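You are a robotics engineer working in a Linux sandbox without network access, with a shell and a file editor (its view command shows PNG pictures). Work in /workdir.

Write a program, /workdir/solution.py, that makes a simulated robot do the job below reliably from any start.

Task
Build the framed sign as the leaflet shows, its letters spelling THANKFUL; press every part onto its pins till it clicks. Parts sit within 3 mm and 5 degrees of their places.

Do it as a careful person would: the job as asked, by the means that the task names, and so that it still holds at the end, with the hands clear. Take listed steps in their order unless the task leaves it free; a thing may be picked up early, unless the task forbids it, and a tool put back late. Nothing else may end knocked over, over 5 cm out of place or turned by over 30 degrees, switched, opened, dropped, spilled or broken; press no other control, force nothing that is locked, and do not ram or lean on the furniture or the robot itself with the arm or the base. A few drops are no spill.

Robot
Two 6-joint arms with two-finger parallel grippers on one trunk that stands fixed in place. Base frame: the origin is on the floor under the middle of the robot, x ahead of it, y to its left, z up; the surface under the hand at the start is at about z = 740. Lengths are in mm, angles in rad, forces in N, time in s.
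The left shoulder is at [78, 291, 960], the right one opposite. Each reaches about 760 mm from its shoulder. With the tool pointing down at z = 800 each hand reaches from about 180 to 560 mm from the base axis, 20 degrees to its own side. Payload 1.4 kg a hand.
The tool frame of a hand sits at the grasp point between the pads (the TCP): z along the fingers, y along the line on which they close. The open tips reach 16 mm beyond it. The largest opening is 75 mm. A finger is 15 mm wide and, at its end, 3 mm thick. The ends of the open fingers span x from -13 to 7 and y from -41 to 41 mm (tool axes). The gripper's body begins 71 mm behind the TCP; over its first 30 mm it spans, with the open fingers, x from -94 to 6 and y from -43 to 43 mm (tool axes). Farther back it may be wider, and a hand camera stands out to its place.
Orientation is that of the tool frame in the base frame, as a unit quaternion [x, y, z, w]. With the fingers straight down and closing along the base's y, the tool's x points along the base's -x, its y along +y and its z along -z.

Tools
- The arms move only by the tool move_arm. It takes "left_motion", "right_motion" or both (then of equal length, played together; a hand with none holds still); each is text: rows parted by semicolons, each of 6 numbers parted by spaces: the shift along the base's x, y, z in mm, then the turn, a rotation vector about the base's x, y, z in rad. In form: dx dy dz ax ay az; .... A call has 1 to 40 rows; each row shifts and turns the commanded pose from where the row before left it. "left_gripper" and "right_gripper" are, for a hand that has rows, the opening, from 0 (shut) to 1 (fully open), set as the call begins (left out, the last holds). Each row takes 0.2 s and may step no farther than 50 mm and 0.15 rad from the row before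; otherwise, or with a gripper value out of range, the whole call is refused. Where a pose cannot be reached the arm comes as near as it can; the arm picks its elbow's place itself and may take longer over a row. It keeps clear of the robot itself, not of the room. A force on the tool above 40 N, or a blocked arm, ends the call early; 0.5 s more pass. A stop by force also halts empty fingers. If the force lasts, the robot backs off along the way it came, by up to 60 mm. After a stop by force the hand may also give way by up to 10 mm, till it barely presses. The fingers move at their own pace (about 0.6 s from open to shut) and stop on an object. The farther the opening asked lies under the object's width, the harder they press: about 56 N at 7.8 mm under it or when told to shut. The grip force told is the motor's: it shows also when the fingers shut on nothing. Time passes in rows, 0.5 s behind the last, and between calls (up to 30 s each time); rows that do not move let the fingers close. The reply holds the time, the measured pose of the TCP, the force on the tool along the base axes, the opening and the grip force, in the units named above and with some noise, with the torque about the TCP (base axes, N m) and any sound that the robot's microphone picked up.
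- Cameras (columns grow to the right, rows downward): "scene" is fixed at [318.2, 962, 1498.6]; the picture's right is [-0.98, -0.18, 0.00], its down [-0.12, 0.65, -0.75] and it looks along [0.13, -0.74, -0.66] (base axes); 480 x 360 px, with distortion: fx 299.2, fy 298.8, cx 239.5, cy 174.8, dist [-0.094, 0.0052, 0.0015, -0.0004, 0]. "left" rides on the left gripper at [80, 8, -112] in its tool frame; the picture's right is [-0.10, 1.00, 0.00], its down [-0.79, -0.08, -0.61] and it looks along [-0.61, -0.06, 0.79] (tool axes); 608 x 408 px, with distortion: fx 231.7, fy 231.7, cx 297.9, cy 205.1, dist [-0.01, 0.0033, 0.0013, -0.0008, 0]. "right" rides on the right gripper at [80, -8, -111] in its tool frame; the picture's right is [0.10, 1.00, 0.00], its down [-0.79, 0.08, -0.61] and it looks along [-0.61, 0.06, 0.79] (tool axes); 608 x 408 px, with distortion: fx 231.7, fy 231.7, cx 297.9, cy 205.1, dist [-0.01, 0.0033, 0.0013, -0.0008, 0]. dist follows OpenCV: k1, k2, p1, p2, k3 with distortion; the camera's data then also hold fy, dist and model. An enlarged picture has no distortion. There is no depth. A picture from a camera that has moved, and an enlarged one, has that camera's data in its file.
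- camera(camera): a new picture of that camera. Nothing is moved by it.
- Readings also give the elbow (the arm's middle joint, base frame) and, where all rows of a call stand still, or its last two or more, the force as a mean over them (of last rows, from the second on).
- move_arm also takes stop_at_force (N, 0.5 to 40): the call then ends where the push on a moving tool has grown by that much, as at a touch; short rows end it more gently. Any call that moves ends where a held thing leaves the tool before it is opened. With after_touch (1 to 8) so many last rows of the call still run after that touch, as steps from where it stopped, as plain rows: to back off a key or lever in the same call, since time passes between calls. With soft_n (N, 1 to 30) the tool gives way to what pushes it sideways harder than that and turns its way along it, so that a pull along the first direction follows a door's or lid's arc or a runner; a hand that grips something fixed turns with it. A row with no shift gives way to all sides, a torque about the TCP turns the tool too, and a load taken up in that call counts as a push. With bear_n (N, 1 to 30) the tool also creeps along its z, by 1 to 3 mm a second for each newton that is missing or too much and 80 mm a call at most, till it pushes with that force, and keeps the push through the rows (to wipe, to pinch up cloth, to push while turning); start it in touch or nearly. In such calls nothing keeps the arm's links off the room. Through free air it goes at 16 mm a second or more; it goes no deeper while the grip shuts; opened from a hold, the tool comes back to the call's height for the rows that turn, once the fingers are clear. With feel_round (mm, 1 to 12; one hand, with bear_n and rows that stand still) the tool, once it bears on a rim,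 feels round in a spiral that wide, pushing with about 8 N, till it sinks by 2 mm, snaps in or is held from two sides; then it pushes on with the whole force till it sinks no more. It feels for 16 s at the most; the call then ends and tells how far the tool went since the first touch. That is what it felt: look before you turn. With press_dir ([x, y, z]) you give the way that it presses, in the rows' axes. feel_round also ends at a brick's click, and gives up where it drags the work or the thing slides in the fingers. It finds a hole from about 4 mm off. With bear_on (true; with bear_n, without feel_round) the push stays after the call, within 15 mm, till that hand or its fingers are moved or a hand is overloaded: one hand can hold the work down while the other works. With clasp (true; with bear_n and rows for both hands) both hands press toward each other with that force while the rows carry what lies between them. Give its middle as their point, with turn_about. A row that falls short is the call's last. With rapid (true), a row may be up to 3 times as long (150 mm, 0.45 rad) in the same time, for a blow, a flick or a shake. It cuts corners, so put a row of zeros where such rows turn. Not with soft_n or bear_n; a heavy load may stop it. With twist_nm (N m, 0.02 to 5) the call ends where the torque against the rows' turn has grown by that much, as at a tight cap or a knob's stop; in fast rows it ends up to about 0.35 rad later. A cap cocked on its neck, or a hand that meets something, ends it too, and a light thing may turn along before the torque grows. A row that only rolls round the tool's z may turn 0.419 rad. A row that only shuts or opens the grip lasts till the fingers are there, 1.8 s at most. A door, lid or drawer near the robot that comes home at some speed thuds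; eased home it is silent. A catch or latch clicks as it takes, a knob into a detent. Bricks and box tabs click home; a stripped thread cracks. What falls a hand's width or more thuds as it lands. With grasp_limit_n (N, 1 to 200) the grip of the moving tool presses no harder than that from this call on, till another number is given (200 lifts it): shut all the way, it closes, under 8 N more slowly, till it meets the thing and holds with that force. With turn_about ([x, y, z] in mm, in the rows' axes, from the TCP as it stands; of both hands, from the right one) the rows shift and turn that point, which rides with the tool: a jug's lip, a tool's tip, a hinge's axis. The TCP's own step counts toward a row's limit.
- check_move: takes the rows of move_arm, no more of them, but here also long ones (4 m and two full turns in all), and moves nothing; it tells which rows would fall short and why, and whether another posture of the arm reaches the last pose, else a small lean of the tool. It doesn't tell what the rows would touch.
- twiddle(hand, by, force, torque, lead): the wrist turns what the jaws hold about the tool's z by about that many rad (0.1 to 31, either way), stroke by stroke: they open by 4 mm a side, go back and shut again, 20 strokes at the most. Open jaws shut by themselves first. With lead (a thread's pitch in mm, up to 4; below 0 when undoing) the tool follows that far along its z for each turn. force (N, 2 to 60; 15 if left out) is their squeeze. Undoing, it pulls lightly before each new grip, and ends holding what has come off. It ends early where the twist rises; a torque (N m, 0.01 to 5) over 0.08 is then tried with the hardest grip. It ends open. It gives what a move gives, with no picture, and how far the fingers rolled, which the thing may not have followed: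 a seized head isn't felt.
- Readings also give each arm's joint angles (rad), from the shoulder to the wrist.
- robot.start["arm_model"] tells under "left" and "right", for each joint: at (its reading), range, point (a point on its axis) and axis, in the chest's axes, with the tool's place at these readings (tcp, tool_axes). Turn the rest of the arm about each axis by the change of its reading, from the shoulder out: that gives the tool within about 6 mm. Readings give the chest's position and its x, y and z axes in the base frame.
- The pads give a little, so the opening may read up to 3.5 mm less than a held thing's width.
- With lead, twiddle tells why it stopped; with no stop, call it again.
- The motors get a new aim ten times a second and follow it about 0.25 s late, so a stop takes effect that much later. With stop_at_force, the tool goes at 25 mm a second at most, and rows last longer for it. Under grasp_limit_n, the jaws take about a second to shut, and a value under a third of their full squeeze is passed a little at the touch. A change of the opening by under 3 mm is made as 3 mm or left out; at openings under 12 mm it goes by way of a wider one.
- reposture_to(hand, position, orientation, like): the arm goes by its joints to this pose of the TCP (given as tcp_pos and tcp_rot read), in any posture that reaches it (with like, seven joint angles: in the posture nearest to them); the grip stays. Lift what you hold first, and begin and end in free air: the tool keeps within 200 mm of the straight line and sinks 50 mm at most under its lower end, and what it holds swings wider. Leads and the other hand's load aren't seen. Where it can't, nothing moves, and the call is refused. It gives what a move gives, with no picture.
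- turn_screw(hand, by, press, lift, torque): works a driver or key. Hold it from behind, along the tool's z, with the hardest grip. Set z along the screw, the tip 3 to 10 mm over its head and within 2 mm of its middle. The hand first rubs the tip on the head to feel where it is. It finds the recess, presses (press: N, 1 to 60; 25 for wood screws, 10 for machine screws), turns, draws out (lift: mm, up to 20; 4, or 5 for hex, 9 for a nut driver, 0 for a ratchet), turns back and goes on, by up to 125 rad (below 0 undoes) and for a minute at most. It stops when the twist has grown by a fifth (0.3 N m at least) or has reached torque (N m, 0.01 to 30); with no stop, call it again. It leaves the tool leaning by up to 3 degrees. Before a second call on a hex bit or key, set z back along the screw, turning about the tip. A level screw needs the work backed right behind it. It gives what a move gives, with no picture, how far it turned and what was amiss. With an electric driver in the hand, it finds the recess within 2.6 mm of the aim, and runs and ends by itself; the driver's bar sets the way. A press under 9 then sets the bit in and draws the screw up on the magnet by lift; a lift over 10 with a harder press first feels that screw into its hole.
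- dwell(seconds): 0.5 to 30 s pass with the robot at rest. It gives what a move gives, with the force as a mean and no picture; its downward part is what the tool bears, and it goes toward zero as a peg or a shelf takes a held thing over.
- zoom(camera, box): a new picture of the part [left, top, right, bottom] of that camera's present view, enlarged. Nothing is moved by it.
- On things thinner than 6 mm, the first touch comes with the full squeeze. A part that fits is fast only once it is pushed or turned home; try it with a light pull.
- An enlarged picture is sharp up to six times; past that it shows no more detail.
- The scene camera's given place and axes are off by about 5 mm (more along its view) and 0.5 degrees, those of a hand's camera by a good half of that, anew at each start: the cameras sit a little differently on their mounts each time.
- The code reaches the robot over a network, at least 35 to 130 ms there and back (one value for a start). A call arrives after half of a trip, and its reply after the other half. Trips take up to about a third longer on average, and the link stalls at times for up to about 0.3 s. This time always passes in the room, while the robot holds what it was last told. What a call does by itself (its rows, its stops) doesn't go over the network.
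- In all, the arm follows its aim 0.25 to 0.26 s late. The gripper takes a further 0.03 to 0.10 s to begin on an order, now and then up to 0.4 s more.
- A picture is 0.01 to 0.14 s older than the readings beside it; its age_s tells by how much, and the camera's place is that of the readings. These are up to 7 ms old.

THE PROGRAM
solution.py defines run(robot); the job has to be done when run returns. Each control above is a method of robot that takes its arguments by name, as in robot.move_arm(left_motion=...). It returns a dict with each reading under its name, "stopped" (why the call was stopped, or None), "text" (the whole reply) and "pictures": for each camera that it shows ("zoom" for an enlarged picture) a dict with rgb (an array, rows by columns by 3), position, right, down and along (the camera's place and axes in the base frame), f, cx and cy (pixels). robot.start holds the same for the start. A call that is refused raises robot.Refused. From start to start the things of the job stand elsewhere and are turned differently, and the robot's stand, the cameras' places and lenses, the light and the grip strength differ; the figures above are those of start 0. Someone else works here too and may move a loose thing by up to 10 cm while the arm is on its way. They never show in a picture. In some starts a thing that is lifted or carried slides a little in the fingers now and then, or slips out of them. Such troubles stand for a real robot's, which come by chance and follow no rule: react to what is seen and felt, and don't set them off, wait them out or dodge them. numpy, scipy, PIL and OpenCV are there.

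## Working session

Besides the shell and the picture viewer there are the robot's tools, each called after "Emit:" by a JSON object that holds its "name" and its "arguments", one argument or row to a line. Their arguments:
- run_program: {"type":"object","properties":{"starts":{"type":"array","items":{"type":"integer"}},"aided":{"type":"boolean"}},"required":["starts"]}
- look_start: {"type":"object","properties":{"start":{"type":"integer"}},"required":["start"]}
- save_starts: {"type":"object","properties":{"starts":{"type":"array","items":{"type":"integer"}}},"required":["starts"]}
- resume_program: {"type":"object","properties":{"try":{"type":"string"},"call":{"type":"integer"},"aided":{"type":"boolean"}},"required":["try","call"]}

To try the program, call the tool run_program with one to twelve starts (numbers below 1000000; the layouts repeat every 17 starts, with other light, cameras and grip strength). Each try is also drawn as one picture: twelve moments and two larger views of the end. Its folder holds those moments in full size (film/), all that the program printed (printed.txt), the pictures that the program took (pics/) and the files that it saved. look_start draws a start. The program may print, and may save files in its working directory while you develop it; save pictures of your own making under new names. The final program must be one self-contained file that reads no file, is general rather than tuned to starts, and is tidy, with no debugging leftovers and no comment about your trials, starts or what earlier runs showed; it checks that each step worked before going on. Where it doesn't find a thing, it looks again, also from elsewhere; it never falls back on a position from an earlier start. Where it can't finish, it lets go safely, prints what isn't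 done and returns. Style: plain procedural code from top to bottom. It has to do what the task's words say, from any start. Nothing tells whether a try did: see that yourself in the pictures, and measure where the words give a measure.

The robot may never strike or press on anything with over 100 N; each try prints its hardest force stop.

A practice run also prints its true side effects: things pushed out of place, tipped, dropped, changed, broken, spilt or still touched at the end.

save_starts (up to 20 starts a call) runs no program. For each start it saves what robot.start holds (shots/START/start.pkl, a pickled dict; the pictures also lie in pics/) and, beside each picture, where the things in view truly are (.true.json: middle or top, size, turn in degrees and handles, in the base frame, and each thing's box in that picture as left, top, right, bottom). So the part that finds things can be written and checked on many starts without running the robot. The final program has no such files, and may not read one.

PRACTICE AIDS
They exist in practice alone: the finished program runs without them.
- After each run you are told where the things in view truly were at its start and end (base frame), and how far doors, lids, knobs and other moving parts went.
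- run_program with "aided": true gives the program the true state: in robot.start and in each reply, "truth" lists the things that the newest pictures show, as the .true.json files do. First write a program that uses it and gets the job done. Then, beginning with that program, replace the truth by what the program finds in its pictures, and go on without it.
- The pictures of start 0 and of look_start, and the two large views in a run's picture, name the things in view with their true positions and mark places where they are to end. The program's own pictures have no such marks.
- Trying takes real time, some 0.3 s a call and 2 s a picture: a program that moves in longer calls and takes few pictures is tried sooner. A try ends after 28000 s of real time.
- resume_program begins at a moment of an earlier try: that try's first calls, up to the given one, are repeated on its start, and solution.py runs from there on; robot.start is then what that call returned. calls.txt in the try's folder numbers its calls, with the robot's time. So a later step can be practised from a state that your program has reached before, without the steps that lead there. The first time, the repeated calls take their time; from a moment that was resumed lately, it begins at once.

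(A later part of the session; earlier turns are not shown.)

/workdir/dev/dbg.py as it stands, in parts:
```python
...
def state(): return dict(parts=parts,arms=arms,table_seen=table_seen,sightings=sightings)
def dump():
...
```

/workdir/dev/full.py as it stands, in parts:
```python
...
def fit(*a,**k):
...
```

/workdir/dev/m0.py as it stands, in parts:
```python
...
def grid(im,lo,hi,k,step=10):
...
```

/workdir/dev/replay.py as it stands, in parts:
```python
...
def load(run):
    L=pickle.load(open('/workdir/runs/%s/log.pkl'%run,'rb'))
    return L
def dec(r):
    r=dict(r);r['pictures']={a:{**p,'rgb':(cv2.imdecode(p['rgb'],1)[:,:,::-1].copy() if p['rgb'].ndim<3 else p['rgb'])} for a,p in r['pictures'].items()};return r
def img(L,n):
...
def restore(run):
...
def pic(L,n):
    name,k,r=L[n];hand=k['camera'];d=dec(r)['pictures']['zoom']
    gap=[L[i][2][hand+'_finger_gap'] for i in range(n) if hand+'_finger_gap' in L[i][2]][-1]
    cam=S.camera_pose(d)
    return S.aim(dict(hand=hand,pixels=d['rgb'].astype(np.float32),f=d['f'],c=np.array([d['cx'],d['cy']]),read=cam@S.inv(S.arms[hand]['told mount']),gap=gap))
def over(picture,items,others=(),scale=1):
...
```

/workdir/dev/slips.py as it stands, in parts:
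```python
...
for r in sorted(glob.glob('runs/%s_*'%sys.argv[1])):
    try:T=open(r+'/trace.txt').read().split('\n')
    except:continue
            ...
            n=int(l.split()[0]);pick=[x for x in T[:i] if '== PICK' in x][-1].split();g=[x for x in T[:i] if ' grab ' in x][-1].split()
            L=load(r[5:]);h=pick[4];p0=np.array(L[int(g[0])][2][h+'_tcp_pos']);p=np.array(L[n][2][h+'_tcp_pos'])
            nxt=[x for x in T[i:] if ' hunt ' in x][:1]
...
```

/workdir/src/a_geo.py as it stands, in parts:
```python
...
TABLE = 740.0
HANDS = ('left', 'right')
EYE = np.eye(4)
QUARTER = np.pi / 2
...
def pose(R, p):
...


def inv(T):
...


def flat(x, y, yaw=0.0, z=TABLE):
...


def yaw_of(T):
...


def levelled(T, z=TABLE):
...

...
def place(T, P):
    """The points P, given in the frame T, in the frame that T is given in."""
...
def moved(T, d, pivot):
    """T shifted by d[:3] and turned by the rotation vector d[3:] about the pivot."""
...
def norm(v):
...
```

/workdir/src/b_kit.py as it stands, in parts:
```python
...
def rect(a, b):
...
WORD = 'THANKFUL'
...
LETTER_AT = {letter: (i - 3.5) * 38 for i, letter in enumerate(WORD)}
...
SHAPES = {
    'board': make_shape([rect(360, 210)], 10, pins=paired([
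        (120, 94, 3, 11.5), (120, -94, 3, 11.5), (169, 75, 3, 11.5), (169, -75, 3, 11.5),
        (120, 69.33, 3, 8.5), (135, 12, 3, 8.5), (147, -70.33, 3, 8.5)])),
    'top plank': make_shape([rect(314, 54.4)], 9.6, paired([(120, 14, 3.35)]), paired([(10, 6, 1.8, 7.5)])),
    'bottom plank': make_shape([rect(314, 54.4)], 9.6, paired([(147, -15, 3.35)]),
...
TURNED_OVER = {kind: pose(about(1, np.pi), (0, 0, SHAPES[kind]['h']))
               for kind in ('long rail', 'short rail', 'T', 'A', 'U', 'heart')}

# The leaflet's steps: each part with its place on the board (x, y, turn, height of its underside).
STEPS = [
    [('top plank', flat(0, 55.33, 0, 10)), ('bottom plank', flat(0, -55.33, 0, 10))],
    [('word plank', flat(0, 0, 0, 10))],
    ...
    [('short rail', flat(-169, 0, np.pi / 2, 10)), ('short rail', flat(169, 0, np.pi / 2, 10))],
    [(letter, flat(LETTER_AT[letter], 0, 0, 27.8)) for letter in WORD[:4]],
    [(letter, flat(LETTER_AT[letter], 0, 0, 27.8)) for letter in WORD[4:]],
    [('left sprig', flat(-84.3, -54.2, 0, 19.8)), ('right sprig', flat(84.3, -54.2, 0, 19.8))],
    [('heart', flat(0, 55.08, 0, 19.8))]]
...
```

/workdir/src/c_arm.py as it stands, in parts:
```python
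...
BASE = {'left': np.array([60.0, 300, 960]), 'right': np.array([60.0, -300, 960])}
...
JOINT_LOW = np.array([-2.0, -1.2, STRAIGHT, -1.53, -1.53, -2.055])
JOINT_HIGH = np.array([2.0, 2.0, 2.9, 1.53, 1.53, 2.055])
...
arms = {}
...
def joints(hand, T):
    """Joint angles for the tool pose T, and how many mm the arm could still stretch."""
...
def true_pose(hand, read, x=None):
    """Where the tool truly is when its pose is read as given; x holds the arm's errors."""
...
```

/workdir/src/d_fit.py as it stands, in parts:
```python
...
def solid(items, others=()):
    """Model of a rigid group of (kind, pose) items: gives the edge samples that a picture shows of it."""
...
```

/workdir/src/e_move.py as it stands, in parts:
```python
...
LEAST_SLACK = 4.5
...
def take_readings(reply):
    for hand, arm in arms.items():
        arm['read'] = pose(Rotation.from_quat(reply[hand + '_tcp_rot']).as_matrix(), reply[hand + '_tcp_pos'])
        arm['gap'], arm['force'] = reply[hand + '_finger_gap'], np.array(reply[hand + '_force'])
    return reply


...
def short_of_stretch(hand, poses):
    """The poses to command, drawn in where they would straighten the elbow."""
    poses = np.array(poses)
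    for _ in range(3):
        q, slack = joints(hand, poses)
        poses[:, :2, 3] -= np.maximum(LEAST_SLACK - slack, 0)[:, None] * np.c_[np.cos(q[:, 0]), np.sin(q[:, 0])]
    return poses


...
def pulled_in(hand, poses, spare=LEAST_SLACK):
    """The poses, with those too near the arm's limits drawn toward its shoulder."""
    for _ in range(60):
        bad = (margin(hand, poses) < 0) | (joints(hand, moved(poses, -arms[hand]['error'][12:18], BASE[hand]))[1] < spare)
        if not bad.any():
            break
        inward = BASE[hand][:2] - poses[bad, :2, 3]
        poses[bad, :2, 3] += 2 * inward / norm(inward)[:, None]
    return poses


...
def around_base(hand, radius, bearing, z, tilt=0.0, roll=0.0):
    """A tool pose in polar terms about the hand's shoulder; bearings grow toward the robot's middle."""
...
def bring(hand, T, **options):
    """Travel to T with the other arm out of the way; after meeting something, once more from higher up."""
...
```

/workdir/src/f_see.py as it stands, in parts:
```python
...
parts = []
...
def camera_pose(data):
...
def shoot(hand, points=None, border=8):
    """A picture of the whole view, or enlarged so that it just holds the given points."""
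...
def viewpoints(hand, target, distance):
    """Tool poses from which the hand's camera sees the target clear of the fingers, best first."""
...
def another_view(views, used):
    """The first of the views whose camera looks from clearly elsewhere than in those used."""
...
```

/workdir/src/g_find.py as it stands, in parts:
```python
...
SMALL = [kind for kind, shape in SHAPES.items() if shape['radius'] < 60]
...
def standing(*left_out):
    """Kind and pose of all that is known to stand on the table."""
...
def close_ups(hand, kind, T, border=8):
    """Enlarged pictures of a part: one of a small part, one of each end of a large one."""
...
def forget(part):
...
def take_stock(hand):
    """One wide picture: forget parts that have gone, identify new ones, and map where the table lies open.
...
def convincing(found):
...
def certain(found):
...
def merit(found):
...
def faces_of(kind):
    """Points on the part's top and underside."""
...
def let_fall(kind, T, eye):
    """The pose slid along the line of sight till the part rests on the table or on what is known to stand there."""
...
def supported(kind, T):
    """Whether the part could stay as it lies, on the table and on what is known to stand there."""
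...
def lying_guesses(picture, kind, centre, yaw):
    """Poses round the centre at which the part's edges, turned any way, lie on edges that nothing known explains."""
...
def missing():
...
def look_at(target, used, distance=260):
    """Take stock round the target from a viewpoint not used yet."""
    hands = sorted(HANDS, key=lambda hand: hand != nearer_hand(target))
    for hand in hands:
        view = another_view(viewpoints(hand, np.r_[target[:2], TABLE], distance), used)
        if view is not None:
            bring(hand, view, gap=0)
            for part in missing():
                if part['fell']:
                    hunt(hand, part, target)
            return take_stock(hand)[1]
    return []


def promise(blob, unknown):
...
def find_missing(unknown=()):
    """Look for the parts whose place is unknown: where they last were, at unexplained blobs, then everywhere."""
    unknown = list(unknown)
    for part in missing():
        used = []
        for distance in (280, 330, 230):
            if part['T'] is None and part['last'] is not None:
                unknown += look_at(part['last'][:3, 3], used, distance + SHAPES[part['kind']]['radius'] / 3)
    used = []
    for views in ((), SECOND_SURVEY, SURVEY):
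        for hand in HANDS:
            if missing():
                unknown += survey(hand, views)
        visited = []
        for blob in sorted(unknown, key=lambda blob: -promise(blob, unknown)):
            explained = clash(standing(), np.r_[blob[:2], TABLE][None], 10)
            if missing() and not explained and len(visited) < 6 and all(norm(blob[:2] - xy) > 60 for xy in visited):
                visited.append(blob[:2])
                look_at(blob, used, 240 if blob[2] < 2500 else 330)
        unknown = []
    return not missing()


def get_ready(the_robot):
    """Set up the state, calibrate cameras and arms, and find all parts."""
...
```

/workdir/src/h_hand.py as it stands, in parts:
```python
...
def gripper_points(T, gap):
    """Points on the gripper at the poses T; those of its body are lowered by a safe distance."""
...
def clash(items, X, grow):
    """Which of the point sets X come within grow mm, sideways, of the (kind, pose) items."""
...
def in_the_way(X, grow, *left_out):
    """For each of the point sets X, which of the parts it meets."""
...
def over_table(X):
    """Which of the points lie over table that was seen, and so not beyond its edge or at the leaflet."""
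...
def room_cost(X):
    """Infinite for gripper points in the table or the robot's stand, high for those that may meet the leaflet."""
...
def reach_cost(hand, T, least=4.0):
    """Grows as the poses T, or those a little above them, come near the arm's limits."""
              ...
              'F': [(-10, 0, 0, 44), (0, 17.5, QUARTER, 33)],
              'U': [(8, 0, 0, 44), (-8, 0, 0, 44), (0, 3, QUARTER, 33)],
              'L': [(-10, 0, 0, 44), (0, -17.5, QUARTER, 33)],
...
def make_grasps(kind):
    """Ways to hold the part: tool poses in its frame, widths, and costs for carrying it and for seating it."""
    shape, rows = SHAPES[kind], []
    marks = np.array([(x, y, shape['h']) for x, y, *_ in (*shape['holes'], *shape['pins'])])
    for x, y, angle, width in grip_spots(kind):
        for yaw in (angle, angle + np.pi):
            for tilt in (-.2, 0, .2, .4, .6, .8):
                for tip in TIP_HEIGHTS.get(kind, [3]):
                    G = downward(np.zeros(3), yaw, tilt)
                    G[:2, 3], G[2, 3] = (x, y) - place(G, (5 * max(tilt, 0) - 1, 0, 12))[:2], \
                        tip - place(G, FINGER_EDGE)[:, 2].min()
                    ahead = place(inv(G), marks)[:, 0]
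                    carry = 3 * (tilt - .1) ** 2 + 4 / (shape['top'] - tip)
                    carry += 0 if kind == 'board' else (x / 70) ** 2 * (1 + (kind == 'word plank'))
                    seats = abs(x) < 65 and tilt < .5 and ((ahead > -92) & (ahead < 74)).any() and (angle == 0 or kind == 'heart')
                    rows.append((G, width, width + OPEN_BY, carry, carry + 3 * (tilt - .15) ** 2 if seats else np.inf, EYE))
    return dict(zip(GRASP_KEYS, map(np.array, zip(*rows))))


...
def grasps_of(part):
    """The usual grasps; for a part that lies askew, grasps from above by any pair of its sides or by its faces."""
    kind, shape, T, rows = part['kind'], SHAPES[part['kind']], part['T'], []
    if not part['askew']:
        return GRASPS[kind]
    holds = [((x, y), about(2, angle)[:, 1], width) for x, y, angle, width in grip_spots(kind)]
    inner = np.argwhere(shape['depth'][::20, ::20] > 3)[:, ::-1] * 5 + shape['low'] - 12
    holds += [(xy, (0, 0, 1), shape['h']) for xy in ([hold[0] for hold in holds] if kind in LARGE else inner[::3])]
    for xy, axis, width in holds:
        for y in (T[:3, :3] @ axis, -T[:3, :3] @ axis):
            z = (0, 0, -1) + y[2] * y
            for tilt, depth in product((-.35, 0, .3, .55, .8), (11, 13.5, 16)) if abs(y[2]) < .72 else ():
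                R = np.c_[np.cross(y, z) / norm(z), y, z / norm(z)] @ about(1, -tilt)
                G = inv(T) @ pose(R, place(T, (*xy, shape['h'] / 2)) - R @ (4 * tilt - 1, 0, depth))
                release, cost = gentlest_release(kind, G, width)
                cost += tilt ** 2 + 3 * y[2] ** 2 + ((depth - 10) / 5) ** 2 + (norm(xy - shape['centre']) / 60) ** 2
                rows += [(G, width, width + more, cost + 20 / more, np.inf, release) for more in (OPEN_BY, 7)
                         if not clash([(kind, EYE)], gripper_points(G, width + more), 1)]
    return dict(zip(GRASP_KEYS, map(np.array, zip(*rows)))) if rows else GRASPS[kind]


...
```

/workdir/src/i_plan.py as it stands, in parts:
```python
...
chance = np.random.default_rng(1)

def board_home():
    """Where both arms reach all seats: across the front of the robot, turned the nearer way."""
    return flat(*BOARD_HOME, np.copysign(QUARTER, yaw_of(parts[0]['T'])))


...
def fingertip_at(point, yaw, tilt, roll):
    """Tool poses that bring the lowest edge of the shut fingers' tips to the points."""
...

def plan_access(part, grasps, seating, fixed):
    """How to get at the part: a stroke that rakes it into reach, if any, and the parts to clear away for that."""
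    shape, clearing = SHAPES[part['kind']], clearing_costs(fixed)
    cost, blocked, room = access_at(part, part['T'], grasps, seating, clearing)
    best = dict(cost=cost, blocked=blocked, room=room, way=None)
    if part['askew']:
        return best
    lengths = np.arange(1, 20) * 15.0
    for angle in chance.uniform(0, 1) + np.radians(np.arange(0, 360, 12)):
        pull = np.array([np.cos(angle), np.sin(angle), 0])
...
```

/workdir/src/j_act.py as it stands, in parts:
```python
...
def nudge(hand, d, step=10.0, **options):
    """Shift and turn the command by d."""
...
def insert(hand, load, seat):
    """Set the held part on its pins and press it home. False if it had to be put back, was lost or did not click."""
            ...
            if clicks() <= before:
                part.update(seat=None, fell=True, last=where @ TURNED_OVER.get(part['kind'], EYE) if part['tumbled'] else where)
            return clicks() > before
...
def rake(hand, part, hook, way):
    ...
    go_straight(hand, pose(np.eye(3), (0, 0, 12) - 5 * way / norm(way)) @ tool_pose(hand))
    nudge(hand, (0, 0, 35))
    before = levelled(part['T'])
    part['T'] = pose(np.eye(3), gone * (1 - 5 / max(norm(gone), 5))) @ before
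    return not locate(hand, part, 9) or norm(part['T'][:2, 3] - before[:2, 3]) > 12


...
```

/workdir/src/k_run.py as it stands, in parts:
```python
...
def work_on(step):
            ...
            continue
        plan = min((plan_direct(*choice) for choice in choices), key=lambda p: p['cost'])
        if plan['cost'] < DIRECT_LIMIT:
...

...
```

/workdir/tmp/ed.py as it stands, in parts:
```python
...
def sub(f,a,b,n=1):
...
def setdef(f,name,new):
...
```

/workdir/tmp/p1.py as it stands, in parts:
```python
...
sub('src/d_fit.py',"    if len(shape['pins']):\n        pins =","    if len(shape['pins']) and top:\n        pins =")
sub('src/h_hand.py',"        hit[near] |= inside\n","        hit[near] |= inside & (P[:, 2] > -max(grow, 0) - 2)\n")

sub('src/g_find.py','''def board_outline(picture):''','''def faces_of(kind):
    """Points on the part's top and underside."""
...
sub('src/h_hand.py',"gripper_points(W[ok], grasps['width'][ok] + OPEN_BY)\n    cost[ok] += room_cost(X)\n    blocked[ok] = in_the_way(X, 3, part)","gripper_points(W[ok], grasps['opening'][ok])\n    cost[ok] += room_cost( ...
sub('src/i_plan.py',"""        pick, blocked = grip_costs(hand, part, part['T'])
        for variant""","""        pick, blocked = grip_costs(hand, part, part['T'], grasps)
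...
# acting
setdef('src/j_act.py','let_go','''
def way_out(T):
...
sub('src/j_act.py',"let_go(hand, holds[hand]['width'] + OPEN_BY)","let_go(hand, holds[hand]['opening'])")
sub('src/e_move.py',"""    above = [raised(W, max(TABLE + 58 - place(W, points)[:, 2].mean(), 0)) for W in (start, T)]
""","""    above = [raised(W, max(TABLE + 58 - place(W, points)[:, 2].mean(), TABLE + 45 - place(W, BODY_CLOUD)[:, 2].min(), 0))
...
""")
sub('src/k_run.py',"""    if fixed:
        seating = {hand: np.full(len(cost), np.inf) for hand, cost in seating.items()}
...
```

View /workdir/tmp/m.png

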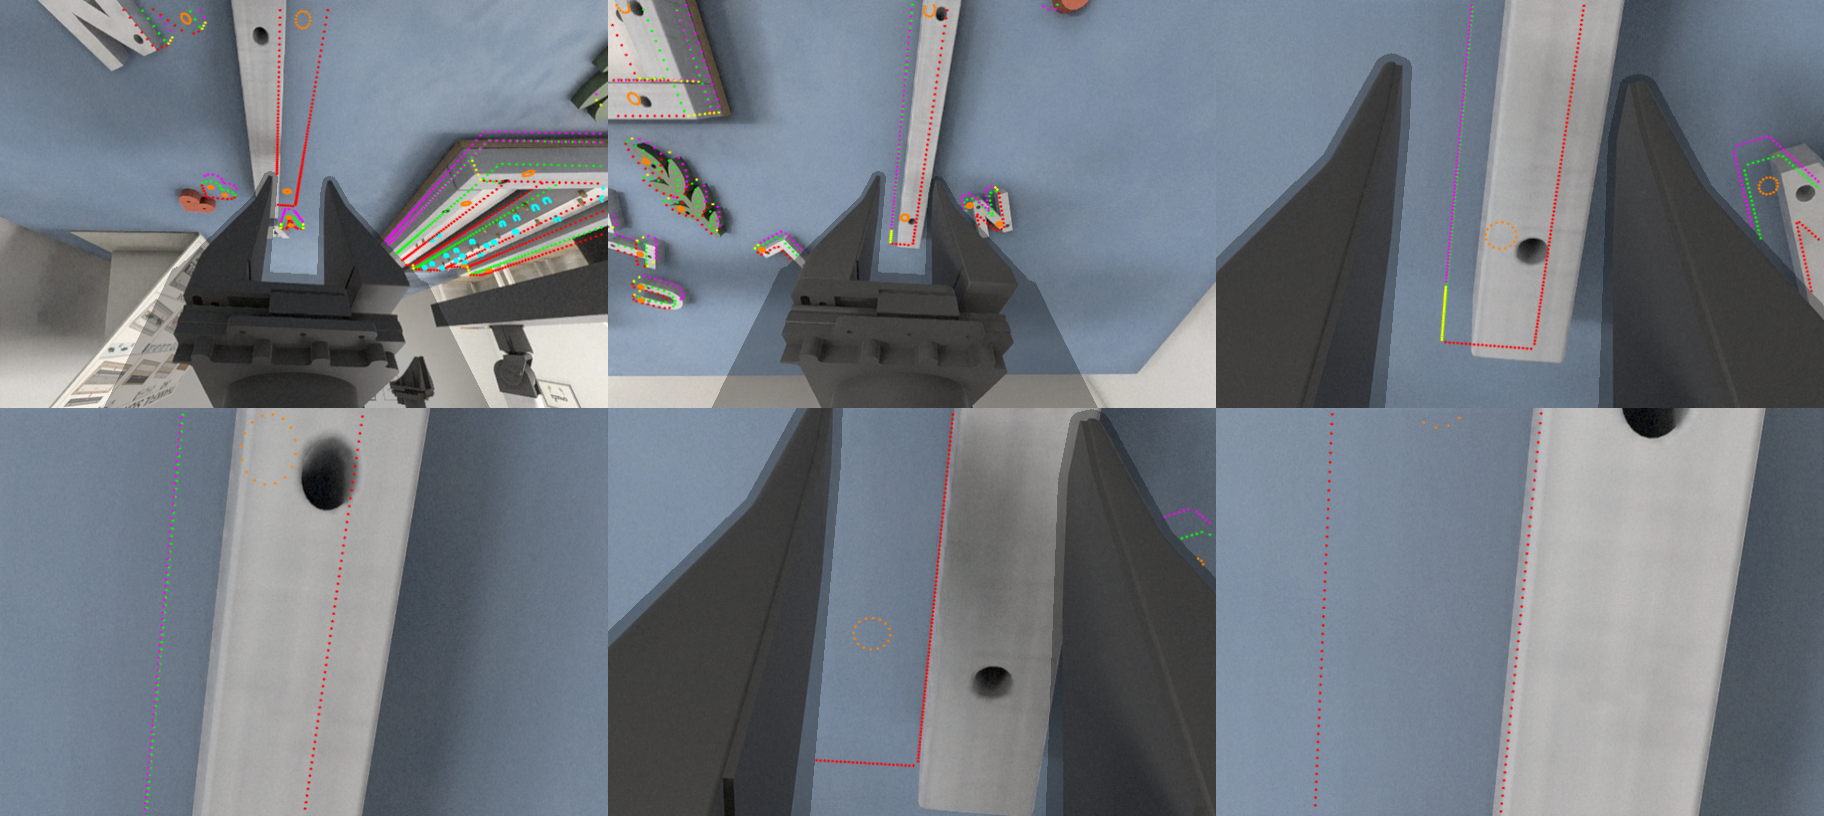

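```bash
cd /workdir; cat > tmp/a.py <<'E'
import sys,glob,re,os;sys.path.insert(0,'dev')
from replay import *
np.set_printoptions(precision=2,suppress=True,linewidth=200)
rows=[];stops=[]
for d in sorted(glob.glob('runs/02[0-7]_*')):
    run=d[5:]
    if not os.path.exists(d+'/log.pkl') or not os.path.exists(d+'/trace.txt'):continue
    try:L=restore(run)
    except Exception as e:continue
    for line in open(d+'/trace.txt'):
        m=re.match(r'(\d+) t\d+ measure (.*?) (True|False) .*? s([\d.]+) m([\d.]+) .*?\[(\S+) (\S+) (\S+) \|',line)
        st='passed its limit' in line
        if not m and not st:continue
        n=int(line.split()[0])
        if n>=len(L):continue
        if st:
            k,r=L[n][1:]
            h='right' if 'right_motion' in k else 'left'
            read=S.pose(S.Rotation.from_quat(r[h+'_tcp_rot']).as_matrix(),r[h+'_tcp_pos'])
        else:
            if L[n][0]!='zoom':continue
            h=L[n][1]['camera'];read=S.camera_pose(L[n][2]['pictures']['zoom'])@S.inv(S.arms[h]['told mount'])
        T=S.true_pose(h,read);e=S.arms[h]['error']
        s=(S.joints(h,read)[1],S.joints(h,S.moved(T,-e[12:18],S.BASE[h]))[1],S.joints(h,T)[1])
        u=T[:2,3]-S.BASE[h][:2];u/=S.norm(u)
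        if st:stops.append((run,n,h,*s,e[12],e[13],e[3]))
        elif min(s)<25:rows.append((run,n,h,*s,np.array([float(m[6]),float(m[7])])@u,m[3],e[12]))
pickle.dump((rows,stops),open('tmp/sl.pkl','wb'))
for s in stops:print(*[('%.2f'%v if isinstance(v,float) else v) for v in s])
import matplotlib;matplotlib.use('Agg');import matplotlib.pyplot as P
f,ax=P.subplots(1,3,figsize=(16,5))
for i in range(3):
    ax[i].scatter([r[3+i] for r in rows],[r[6] for r in rows],c=['b' if r[7]=='True' else 'r' for r in rows],s=10);ax[i].set_xlim(-15,45);ax[i].set_ylim(-15,15);ax[i].grid();ax[i].set_title(['read','shifted','true'][i])
P.tight_layout();P.savefig('tmp/m.png')
E
python tmp/a.py
```

```text
021_start8 86 right 2.97 2.78 -5.33 11.02 0.98 0.11
022_start8 33 right 0.68 0.47 -14.38 15.93 6.46 0.09
022_start8 35 right 3.17 3.06 -11.66 15.93 6.46 0.09
023_start8 696 right 5.54 8.66 -5.40 15.37 1.85 0.09
023_start8 731 right 4.50 7.62 -6.30 15.37 1.85 0.09
023_start8 741 right 4.30 7.43 -6.79 15.37 1.85 0.09
023_start8 743 right 0.27 3.54 -13.24 15.37 1.85 0.09
023_start8 744 right 0.95 4.20 -12.47 15.37 1.85 0.09
023_start8 749 right -0.34 2.80 -11.23 15.37 1.85 0.09
023_start8 881 right 5.23 3.15 -12.25 15.37 1.85 0.09
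023_start8 882 right 5.93 3.82 -11.65 15.37 1.85 0.09
023_start8 883 right 5.20 3.12 -12.33 15.37 1.85 0.09
023_start8 900 right 4.68 2.57 -12.86 15.37 1.85 0.09
023_start8 903 right 5.01 2.91 -12.58 15.37 1.85 0.09
027_start19 473 right 6.90 7.95 -11.05 18.64 -3.40 0.07
027_start19 491 right 5.80 6.74 -12.26 18.64 -3.40 0.07
027_start19 512 right 5.70 6.65 -12.35 18.64 -3.40 0.07
027_start19 525 right 5.87 6.85 -12.14 18.64 -3.40 0.07
027_start19 538 right 5.72 6.70 -12.20 18.64 -3.40 0.07
027_start19 551 right 5.37 6.29 -12.71 18.64 -3.40 0.07Traceback (most recent call last):
  File "/workdir/tmp/a.py", line 30, in <module>
    import matplotlib;matplotlib.use('Agg');import matplotlib.pyplot as P
    ^^^^^^^^^^^^^^^^^
ModuleNotFoundError: No module named 'matplotlib'
```

```bash
cd /workdir; cat > tmp/a.py <<'E'
import pickle,numpy as np
rows,stops=pickle.load(open('tmp/sl.pkl','rb'))
A=np.array([[*r[3:7],r[7]=='True',r[8]] for r in rows])
for i,name in enumerate(['read','shifted','true']):
    print(name)
    for lo,hi in zip([-30,-10,-6,-3,0,3,6,9,12,16,20,30],[-10,-6,-3,0,3,6,9,12,16,20,30,90]):
        k=(A[:,i]>=lo)&(A[:,i]<hi)
        if k.any():print('  %3d..%3d n%3d fail%2d radial mean %.1f sd %.1f  max %.1f'%(lo,hi,k.sum(),(A[k,4]==0).sum(),A[k,3].mean(),A[k,3].std(),np.abs(A[k,3]).max()))
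for r in rows:
    if r[5]<3:print(*[('%.1f'%v if isinstance(v,float) else v) for v in r])
E
python tmp/a.py
```

```text
read
    3..  6 n  5 fail 2 radial mean 4.0 sd 3.5  max 8.4
    6..  9 n 12 fail 4 radial mean 3.2 sd 5.3  max 10.3
    9.. 12 n  6 fail 0 radial mean 1.2 sd 2.5  max 6.8
   12.. 16 n 37 fail 0 radial mean 1.0 sd 2.5  max 6.3
   16.. 20 n 22 fail 0 radial mean 0.8 sd 1.9  max 5.1
   20.. 30 n 59 fail 0 radial mean 0.1 sd 1.7  max 4.6
   30.. 90 n 28 fail 0 radial mean 0.3 sd 1.4  max 4.1
shifted
    3..  6 n  2 fail 1 radial mean 2.4 sd 3.8  max 6.2
    6..  9 n 13 fail 5 radial mean 3.5 sd 5.2  max 10.3
    9.. 12 n 11 fail 0 radial mean 0.9 sd 3.1  max 6.5
   12.. 16 n 35 fail 0 radial mean 1.3 sd 2.2  max 6.8
   16.. 20 n 25 fail 0 radial mean 0.5 sd 1.8  max 5.1
   20.. 30 n 56 fail 0 radial mean 0.2 sd 1.6  max 4.6
   30.. 90 n 27 fail 0 radial mean 0.1 sd 1.7  max 4.4
true
  -30..-10 n  6 fail 6 radial mean 4.5 sd 6.5  max 10.3
  -10.. -6 n  4 fail 0 radial mean 5.8 sd 1.1  max 7.0
   -6.. -3 n  9 fail 0 radial mean 3.6 sd 2.8  max 8.4
   -3..  0 n  5 fail 0 radial mean 4.5 sd 2.1  max 6.5
    0..  3 n  6 fail 0 radial mean 1.1 sd 1.8  max 5.1
    3..  6 n  4 fail 0 radial mean -0.0 sd 1.9  max 2.9
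    6..  9 n 10 fail 0 radial mean 0.3 sd 1.2  max 2.6
    9.. 12 n 19 fail 0 radial mean 0.5 sd 1.9  max 4.6
   12.. 16 n 19 fail 0 radial mean 0.4 sd 2.1  max 5.7
   16.. 20 n 31 fail 0 radial mean 0.0 sd 1.6  max 4.4
   20.. 30 n 54 fail 0 radial mean -0.1 sd 1.2  max 3.9
   30.. 90 n  2 fail 0 radial mean 1.2 sd 0.5  max 1.7
023_start8 740 right 5.5 8.6 -5.1 8.4 True 15.4
023_start8 742 right 4.3 7.5 -6.7 5.1 True 15.4
023_start8 765 right 7.5 10.7 -2.9 6.5 True 15.4
023_start8 767 right 7.4 10.4 -3.5 1.0 True 15.4
023_start8 877 right 14.1 11.9 -3.1 6.2 True 15.4
023_start8 879 right 8.5 6.3 -8.9 7.0 True 15.4
023_start8 896 right 14.3 12.1 -2.8 6.3 True 15.4
023_start8 898 right 8.3 6.2 -9.1 4.5 True 15.4
027_start19 173 right 13.1 13.1 -0.5 2.6 True 18.6
027_start19 176 right 14.1 14.1 0.6 -0.6 True 18.6
027_start19 469 right 13.1 14.5 -4.4 3.2 True 18.6
027_start19 472 right 6.5 7.5 -11.5 -8.5 False 18.6
027_start19 487 right 12.5 13.9 -5.0 0.5 True 18.6
027_start19 490 right 4.8 5.7 -13.3 6.2 False 18.6
027_start19 508 right 11.2 12.6 -6.4 6.8 True 18.6
027_start19 511 right 6.9 7.9 -11.1 8.9 False 18.6
027_start19 521 right 12.4 13.9 -5.1 6.0 True 18.6
027_start19 524 right 6.5 7.5 -11.5 8.7 False 18.6
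027_start19 534 right 14.1 15.6 -3.2 5.1 True 18.6
027_start19 537 right 5.7 6.7 -12.2 1.5 False 18.6
027_start19 547 right 14.0 15.5 -3.4 0.6 True 18.6
027_start19 550 right 7.5 8.5 -10.5 10.3 False 18.6
027_start20 183 left 13.6 15.0 0.8 0.6 True 15.0
027_start20 186 left 15.5 17.0 2.4 0.2 True 15.0
027_start20 242 left 16.5 15.7 1.4 0.5 True 15.0
027_start21 367 right 19.8 19.7 2.6 5.1 True 17.0
027_start21 370 right 16.4 16.4 -1.0 1.5 True 17.0
027_start27 805 right 15.7 15.0 -0.8 5.7 True 16.4
027_start27 807 right 12.9 12.2 -3.7 1.5 True 16.4
027_start32 772 right 8.6 8.0 1.6 0.9 True 8.8
```

```bash
cd /workdir; cp -r src tmp/src_027; cat > tmp/e.py <<'E'
from ed import *
# ---- stretch
setdef('src/e_move.py','margin','''
def slack_at(hand, T):
    """How many mm the arm could still stretch at the true poses T, as it truly stands and as it is read."""
    return np.minimum(joints(hand, T)[1] + 5, joints(hand, moved(T, -arms[hand]['error'][12:18], BASE[hand]))[1])


def margin(hand, T):
    """How far, roughly in mm, the arm stays from the limits of its reach and joints at the true poses T."""
    error = arms[hand]['error']
    q = joints(hand, moved(T, -error[12:18], BASE[hand]))[0]
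    shift = error[:6] + .5 * error[6:12]
    room = np.minimum(q - JOINT_LOW - np.maximum(shift, 0), JOINT_HIGH - q + np.minimum(shift, 0))
    room[..., 2] = JOINT_HIGH[2] - q[..., 2]
    return np.minimum(slack_at(hand, T) - LEAST_SLACK, 150 * room.min(-1))
''')
sub('src/e_move.py','''        q, slack = joints(hand, poses)
        poses[:, :2, 3]''','''        q, slack = joints(hand, poses)
        slack = np.minimum(slack, joints(hand, true_pose(hand, poses))[1] + 7)
        poses[:, :2, 3]''')
sub('src/e_move.py',"(joints(hand, moved(poses, -arms[hand]['error'][12:18], BASE[hand]))[1] < spare)","(slack_at(hand, poses) < spare)")
# ---- U
sub('src/h_hand.py',"'U': [(8, 0, 0, 44), (-8, 0, 0, 44), (0, 3, QUARTER, 33)]","'U': [(0, 3, QUARTER, 33), (0, 11, QUARTER, 33)]")
sub('src/h_hand.py',"(angle == 0 or kind == 'heart')","(angle == 0 or kind in ('U', 'heart'))")
sub('src/b_kit.py',"""    [(letter, flat(LETTER_AT[letter], 0, 0, 27.8)) for letter in WORD[:4]],
    [(letter, flat(LETTER_AT[letter], 0, 0, 27.8)) for letter in WORD[4:]],
""","""    *([(letter, flat(LETTER_AT[letter], 0, 0, 27.8)) for letter in group] for group in ('THAN', 'U', 'KFL')),
""")
sub('src/b_kit.py',"height of its underside).\n","height of its underside).\n# The U can be held only by its sides, so it goes in before its neighbours.\n")
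# ---- unclicked
sub('src/j_act.py',"part.update(seat=None, fell=True, last=where @ TURNED_OVER.get(part['kind'], EYE) if part['tumbled'] else where)",
"part.update(seat=None, askew=True, T=where @ TURNED_OVER.get(part['kind'], EYE) if part['tumbled'] else where)")
E
(cd tmp; python e.py); cat > tmp/a.py <<'E'
import sys,glob,os;sys.path.insert(0,'dev')
from replay import *
np.set_printoptions(precision=2,suppress=True,linewidth=200)
E=[]
for d in sorted(glob.glob('runs/02[37]_*')):
    s=pickle.load(open(d+'/state.pkl','rb'))
    for h in S.HANDS:E.append(s['arms'][h]['error'])
E=np.array(E);print(np.sort(E[:,12]).round(0));print(E.mean(0)[:18],E.std(0)[:18])
restore('027_start19')
for v in S.SURVEY+S.SECOND_SURVEY:print(v,S.joints('right',S.around_base('right',*v))[1].round(1))
for h in S.HANDS:
    S.arms[h]['error']=0*S.arms[h]['error']
    for t in ([450,0,740],[330,50,740],[400,-100,740]):
        used=[];V=S.viewpoints(h,np.array(t,float),370)
        print(h,t,len(V),[S.joints(h,S.another_view(V,used))[1].round(0) for _ in range(4)])
E
./mk.sh dev/full.py; python tmp/a.py; for i in 0; do cat runs/02[0-7]_*/trace.txt | grep -o 'nopick:.*' | sort | uniq -c; done
```

```text
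[-13. -11.  -6.  -6.  -6.  -6.  -4.  -4.  -4.  -2.  -2.  -1.  -1.   1.   1.   2.   2.   3.   4.   5.   6.   7.   8.   9.  10.  11.  15.  15.  16.  16.  17.  19.]
[-0.    0.   -0.    0.03  0.    0.01  0.   -0.01  0.   -0.01 -0.01 -0.    3.09 -0.36 -2.03 -0.   -0.02 -0.  ] [0.   0.01 0.01 0.04 0.02 0.04 0.   0.   0.01 0.01 0.01 0.   8.57 3.05 2.82 0.   0.01 0.  ]
(260, 0.55, 985, 0) 127.6
(450, 0.5, 940, 0.2) 35.4
(450, -0.05, 940, 0.2) 35.4
(430, -0.6, 940, 0.2) 53.0
(260, -0.5, 985, 0) 127.6
(350, 0.9, 950, 0.1) 95.7
(230, 0, 970, -0.2) 133.4
(370, 0.2, 960, 0) 54.7
(370, -0.3, 960, 0) 54.7
(350, -0.9, 950, 0.1) 95.7
left [450, 0, 740] 155 [np.float64(51.0), np.float64(32.0), np.float64(25.0), np.float64(21.0)]
left [330, 50, 740] 204 [np.float64(72.0), np.float64(75.0), np.float64(65.0), np.float64(79.0)]
left [400, -100, 740] 114 [np.float64(24.0), np.float64(17.0), np.float64(50.0), np.float64(49.0)]
right [450, 0, 740] 155 [np.float64(51.0), np.float64(34.0), np.float64(23.0), np.float64(25.0)]
right [330, 50, 740] 165 [np.float64(91.0), np.float64(42.0), np.float64(75.0), np.float64(65.0)]
right [400, -100, 740] 227 [np.float64(51.0), np.float64(65.0), np.float64(81.0), np.float64(61.0)]
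      4 nopick:L
      1 nopick:N
     62 nopick:U
      1 nopick:heart
      2 nopick:long rail
     11 nopick:short rail
```

```bash
cd /workdir; cat > tmp/e.py <<'E'
from ed import *
sub('src/f_see.py','''    good = (above_axis > .24) & (above_axis < .5) & (T[:, 2, 3] > TABLE + 85) & (margin(hand, T) > 10) \\
        & (T[:, 0, 3] > 215) & (T[:, 0, 3] < 600)
    cost = 1.5 * np.abs(np.log(far / distance)) + 3 * (1 - np.sin(steep)) + .1 * np.abs(joints(hand, T)[0][:, 5])
''','''    room = margin(hand, T)
    good = (above_axis > .24) & (above_axis < .5) & (T[:, 2, 3] > TABLE + 85) & (room > 10) & (T[:, 0, 3] > 215) \\
        & (T[:, 0, 3] < 600)
    cost = 1.5 * np.abs(np.log(far / distance)) + 3 * (1 - np.sin(steep)) + .1 * np.abs(joints(hand, T)[0][:, 5]) \\
        + 5 / np.maximum(room, 1)
''')
setdef('src/g_find.py','hunt','''
def fit_fallen(kind, guesses, pictures, spread):
    """Fits of the guessed poses at which the part could lie on the table and the things on it; the best first."""
    shape, model, fits = SHAPES[kind], solid([(kind, EYE)], standing()), []
    for T in guesses:
        sway = [3, 3, 3, .13, .13] if kind in SMALL else [4, 4, 4, *(.03 + .12 * np.abs(T[:2, 0]))]
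        found = fit(model, T, spread * np.r_[sway, 3 / shape['radius']], pictures, place(T, shape['box']).mean(0))
        X = place(found['T'], faces_of(kind))
        if found['good'] > 30 and over_table(X).mean() > .7 and not clash(standing(), X + (0, 0, 6), -4) \\
                and supported(kind, let_fall(kind, found['T'], pictures[0]['T'][:3, 3])):
            fits.append(found)
    return sorted(fits, key=lambda f: -merit(f) - .04 * f['T'][2, 2])


def search_round(hand, part, centre, guesses=()):
    """A picture of the centre's surroundings, and the fits of the fallen part in it."""
    kind = part['kind']
    side = 170 + 1.7 * SHAPES[kind]['radius']
    picture = shoot(hand, np.array([(*(centre[:2] + xy), TABLE + 15) for xy in rect(side, side)]))
    guesses = [*guesses, *lying_guesses(picture, kind, centre, yaw_of(part['last']))]
    return picture, fit_fallen(kind, guesses, [picture], 1)


def lies_flat(kind, T):
    return np.abs(place(T, SHAPES[kind]['box'][:4] * .8)[:, 2] - TABLE).max() < 5


def cross_check(hand, part, first, fits):
    """Look from another side; gives the fits there that the first picture bears out."""
    kind, middle = part['kind'], fits[0]['pivot']
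    views = viewpoints(hand, middle, 200 + SHAPES[kind]['radius'] / 2)
    if not len(views):
        return []
    rays = np.vstack([first['T'][:3, 3], place(views, arms[hand]['mount'][:3, 3])]) - middle
    rays /= norm(rays)[:, None]
    facing = np.minimum(np.abs(rays[1:] @ fits[0]['T'][:3, 2]), .45)
    bring(hand, views[np.argmin(np.maximum(rays[1:] @ rays[0], .85) - .3 * facing)], gap=0)
    pairs = [(found, back) for found in search_round(hand, part, middle, [f['T'] for f in fits[:6]])[1][:8]
             for back in fit_fallen(kind, [found['T']], [first], .7) if back['score'] > .62]
    return [found for found, back in sorted(pairs, key=lambda pair: -merit(pair[0]) - merit(pair[1]))]


def hunt(hand, part, centre):
    """Look round the centre for a part that fell, however it lies and whatever it lies on."""
    kind = part['kind']

    def closely(fits):
        return fits and fit_fallen(kind, [f['T'] for f in fits[:4]], close_ups(hand, kind, fits[0]['T'], 12), .4)

    picture, rough = search_round(hand, part, centre)
    if not rough or rough[0]['score'] < .62:
        return
    fits = closely(rough) if lies_flat(kind, rough[0]['T']) else []
    if not (fits and certain(fits[0]) and lies_flat(kind, fits[0]['T'])):
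        fits = closely(cross_check(hand, part, picture, rough))
    if fits and fits[0]['score'] > .7 and (convincing(fits[0]) or abs(fits[0]['T'][2, 2]) < .6):
        T = fits[0]['T']
        if kind in TURNED_OVER and T[:3, 2] @ part['last'][:3, 2] < 0:
            T = T @ TURNED_OVER[kind]
        part.update(T=levelled(T) if lies_flat(kind, T) else T, askew=not lies_flat(kind, T), fell=False)
''')
sub('src/g_find.py','''            bring(hand, view, gap=0)
            for part in missing():
                if part['fell']:
                    hunt(hand, part, target)
            return take_stock(hand)[1]
''','''            for part in missing():
                if part['fell']:
                    bring(hand, view, gap=0)
                    hunt(hand, part, target)
            bring(hand, view, gap=0)
            return take_stock(hand)[1]
''')
sub('src/g_find.py','''                look_at(blob, used, 240 if blob[2] < 2500 else 330)
        unknown = []
''','''                look_at(blob, used, 240 if blob[2] < 2500 else 330)
        for x in (-100, 100):
            if parts[0]['T'] is not None and any(part['fell'] for part in missing()):
                look_at(place(parts[0]['T'], (x, 0, 0)), used)
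        unknown = []
''')
# ---- poke
sub('src/i_plan.py','''    if part['askew']:
        return best
''','''    if part['askew']:
        return best if cost < 500 and part['failures'] % 4 < 3 else min(plan_poke(part), dict(best, cost=cost + 100), key=cost_of)
''')
sub('src/i_plan.py','''def plan_access(part''','''def plan_poke(part):
    """A stroke of the shut fingers that topples or shifts a part that lies askew, to where it may be grasped."""
    kind, count, best = part['kind'], 1500, dict(cost=np.inf)
    X = place(part['T'], faces_of(kind))
    high = X[X[:, 2] > X[:, 2].max() - 6]
    angle, back, depth, tilt, side, roll = chance.uniform((0, 8, 3, 0, -.8, -QUARTER), (7, 35, 9, .9, .8, QUARTER), (count, 6)).T
    pull = np.c_[np.cos(angle), np.sin(angle), 0 * angle]
    points = high[chance.integers(len(high), size=count)] - back[:, None] * pull - np.outer(depth, (0, 0, 1))
    for hand in HANDS:
        away = high[0, :2] - BASE[hand][:2]
        W = fingertip_at(points, np.arctan2(away[1], away[0]) + side, tilt, roll)
        strokes = pose(np.eye(3), np.linspace(0, back + 22, 7)[..., None] * pull) @ W
        cost = reach_cost(hand, strokes, 0).max(0) + tilt + back / 20 - depth / 4 + pull[:, :2] @ away / norm(away) \\
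            + 4 * in_the_way(X + 14 * pull[:, None] + (0, 0, 3), -1, part).any(1)
        for i in np.argsort(cost)[:250]:
            G = gripper_points(strokes[:, i], np.zeros(7))
            if cost[i] < best['cost'] and room_cost(G).max() < 1 and not clash([(kind, part['T'])], G[0], 3) \\
                    and not in_the_way(G, 3, part).any():
                best = dict(cost=cost[i], blocked=np.zeros(len(parts), bool), way=(back[i] + 14) * pull[i], hand=hand,
                            hook=inv(part['T']) @ W[i])
    return best


def plan_access(part''')
sub('src/i_plan.py','''def board_home():''','''def cost_of(plan):
    return plan['cost']


def board_home():''')
sub('src/k_run.py',"key=lambda p: p['cost'])","key=cost_of)")
sub('src/j_act.py','''    nudge(hand, (0, 0, 35))
    before = levelled''','''    nudge(hand, (0, 0, 35))
    if part['askew']:
        forget(part)
        return False
    before = levelled''')
# ---- sideways offsets of grasps
sub('src/h_hand.py',"for tilt, depth in product((-.35, 0, .3, .55, .8), (11, 13.5, 16)) if abs(y[2]) < .72 else ():",
"for tilt, (aside, depth) in product((-.35, 0, .3, .55, .8), reaches) if abs(y[2]) < .72 else ():")
sub('src/h_hand.py',"R @ (4 * tilt - 1, 0, depth))","R @ (4 * tilt - 1 + aside, 0, depth))")
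sub('src/h_hand.py',"((depth - 10) / 5) ** 2 + (norm","((depth - 10) / 5) ** 2 + abs(aside) / 2 + (norm")
sub('src/h_hand.py',"    for xy, axis, width in holds:\n        for y in","    reaches = [(0, 11), (0, 13.5), (0, 16), (-3, 13), (3, 13)]\n    for xy, axis, width in holds:\n        for y in")
E
(cd tmp; python e.py); ./mk.sh dev/full.py; grep -n "askew" runs/027_*/trace.txt | head -0; grep -h -E "hunt .* True up" runs/027_*/trace.txt | wc -l;  for d in runs/027_*; do echo $d $(grep -E "hunt .* True up" $d/trace.txt | awk '{print $1":"$4}' | head -8); done; cat dev/mock.py
```

```text
65
runs/027_start18 739:U 746:U 770:U 784:U 798:U 812:U 826:U 840:U
runs/027_start19 790:L 825:L
runs/027_start20
runs/027_start21
runs/027_start23 126:N 145:N 278:bottom 371:word
runs/027_start27 954:heart
runs/027_start28 391:long 514:long
runs/027_start29 799:F
runs/027_start30 589:H
runs/027_start32
"""Planner alone, with actions that always work."""
import sys,time;sys.path.insert(0,'/workdir/dev')
from replay import *
import solution as S
np.set_printoptions(precision=1,suppress=True)
def draw(name):
    im=cv2.resize(np.uint8(S.table_seen)*40+20,None,fx=5,fy=5,interpolation=cv2.INTER_NEAREST);im=cv2.cvtColor(im,cv2.COLOR_GRAY2BGR)
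    for k,T in S.standing():
        P=S.place(T,np.c_[S.SHAPES[k]['loops'][0],0*S.SHAPES[k]['loops'][0][:,0]])[:,:2]-S.MAP_LOW
        cv2.polylines(im,[P.astype(np.int32)],True,(0,255,255),2)
    im=im[100:1700,:800].transpose(1,0,2)[::-1,::-1].copy();cv2.putText(im,name,(10,50),0,1.6,(255,255,255),3);return im
def go(run,verbose=False,jitter=0):
    restore(run);log=[];ims=[draw(run)]
    for p in S.parts:
        p.update(clicked=False,failures=0);S.mark_table(S.place(p['T'],S.SHAPES[p['kind']]['cloud'])[:,:2])
    def note(s):
        log.append(s)
        if verbose:print('  ',s);ims.append(draw(s))
    def pick_up(hand,part,g):
        T=part['T'];part['T']=None;return dict(part=part,origin=T,g=g)
    def put_down(hand,load,spot):
        load['part']['T']=spot;note('c:'+load['part']['kind']+(' %s %s>%s'%(hand,S.xyz(load['origin']),S.xyz(spot)) if verbose else ''));return True
    def insert(hand,load,seat):
        load['part'].update(seat=seat,clicked=True);note(load['part']['kind'].upper()+(' '+hand if verbose else ''));return True
    def rake(hand,part,hook,way):
        way=way*min(1,(90 if part['kind'] in S.SMALL else 150)/S.norm(way))
        part['T']=S.pose(np.eye(3),way)@part['T']@S.flat(0,0,S.chance.normal()*(.3 if part['kind'] in S.SMALL else .05),0)
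        note('r:%s %d t%.1f'%(part['kind'],S.norm(way),np.arccos(-hook[2,2]))+(' %s %s'%(hand,way) if verbose else ''));return True
    def slide(holds,path):
        S.parts[0]['T']=path[-1];note('slide '+S.xyz(path[-1])+(' %s'%[S.xyz(h['G']) for h in holds.values()] if verbose else ''));return True
    S.pick_up,S.put_down,S.insert,S.rake,S.slide_board=pick_up,put_down,insert,rake,slide
    S.find_missing=lambda *a:True;S.clicks=lambda:99
    t=time.time();ok=all(S.work_on(step) for step in S.STEPS)
    print(run,ok,'%.0fs'%(time.time()-t),'carries',sum(l[:2]=='c:' for l in log),'rakes',sum(l[:2]=='r:' for l in log),'fail',[(p['kind'],p['failures']) for p in S.parts if p['failures']])
    if not verbose:print('    ',', '.join(log))
    return ims+[draw('end')]
if __name__=='__main__':
    import glob
    from mont import montage
    v=len(sys.argv)==2;ims=[]
    for s in sys.argv[1:]:
        run=[r for r in sorted(glob.glob('/workdir/runs/*_start%s/*.pkl'%s),key=lambda r:(-int(r.split('/')[-2][:3]),r)) if 'log' not in r and r.split('/')[-2][:3]>='012' and all(p['T'] is not None and p['seat'] is None for p in pickle.load(open(r,'rb'))['parts'])]
        if not run:print(s,'no state');continue
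        run=run[0][14:]
        r=go(run,v);ims+=r if v else [r[0],r[-1]]
    montage(ims[:24],4,'/workdir/tmp/m.png',(440,220))
```

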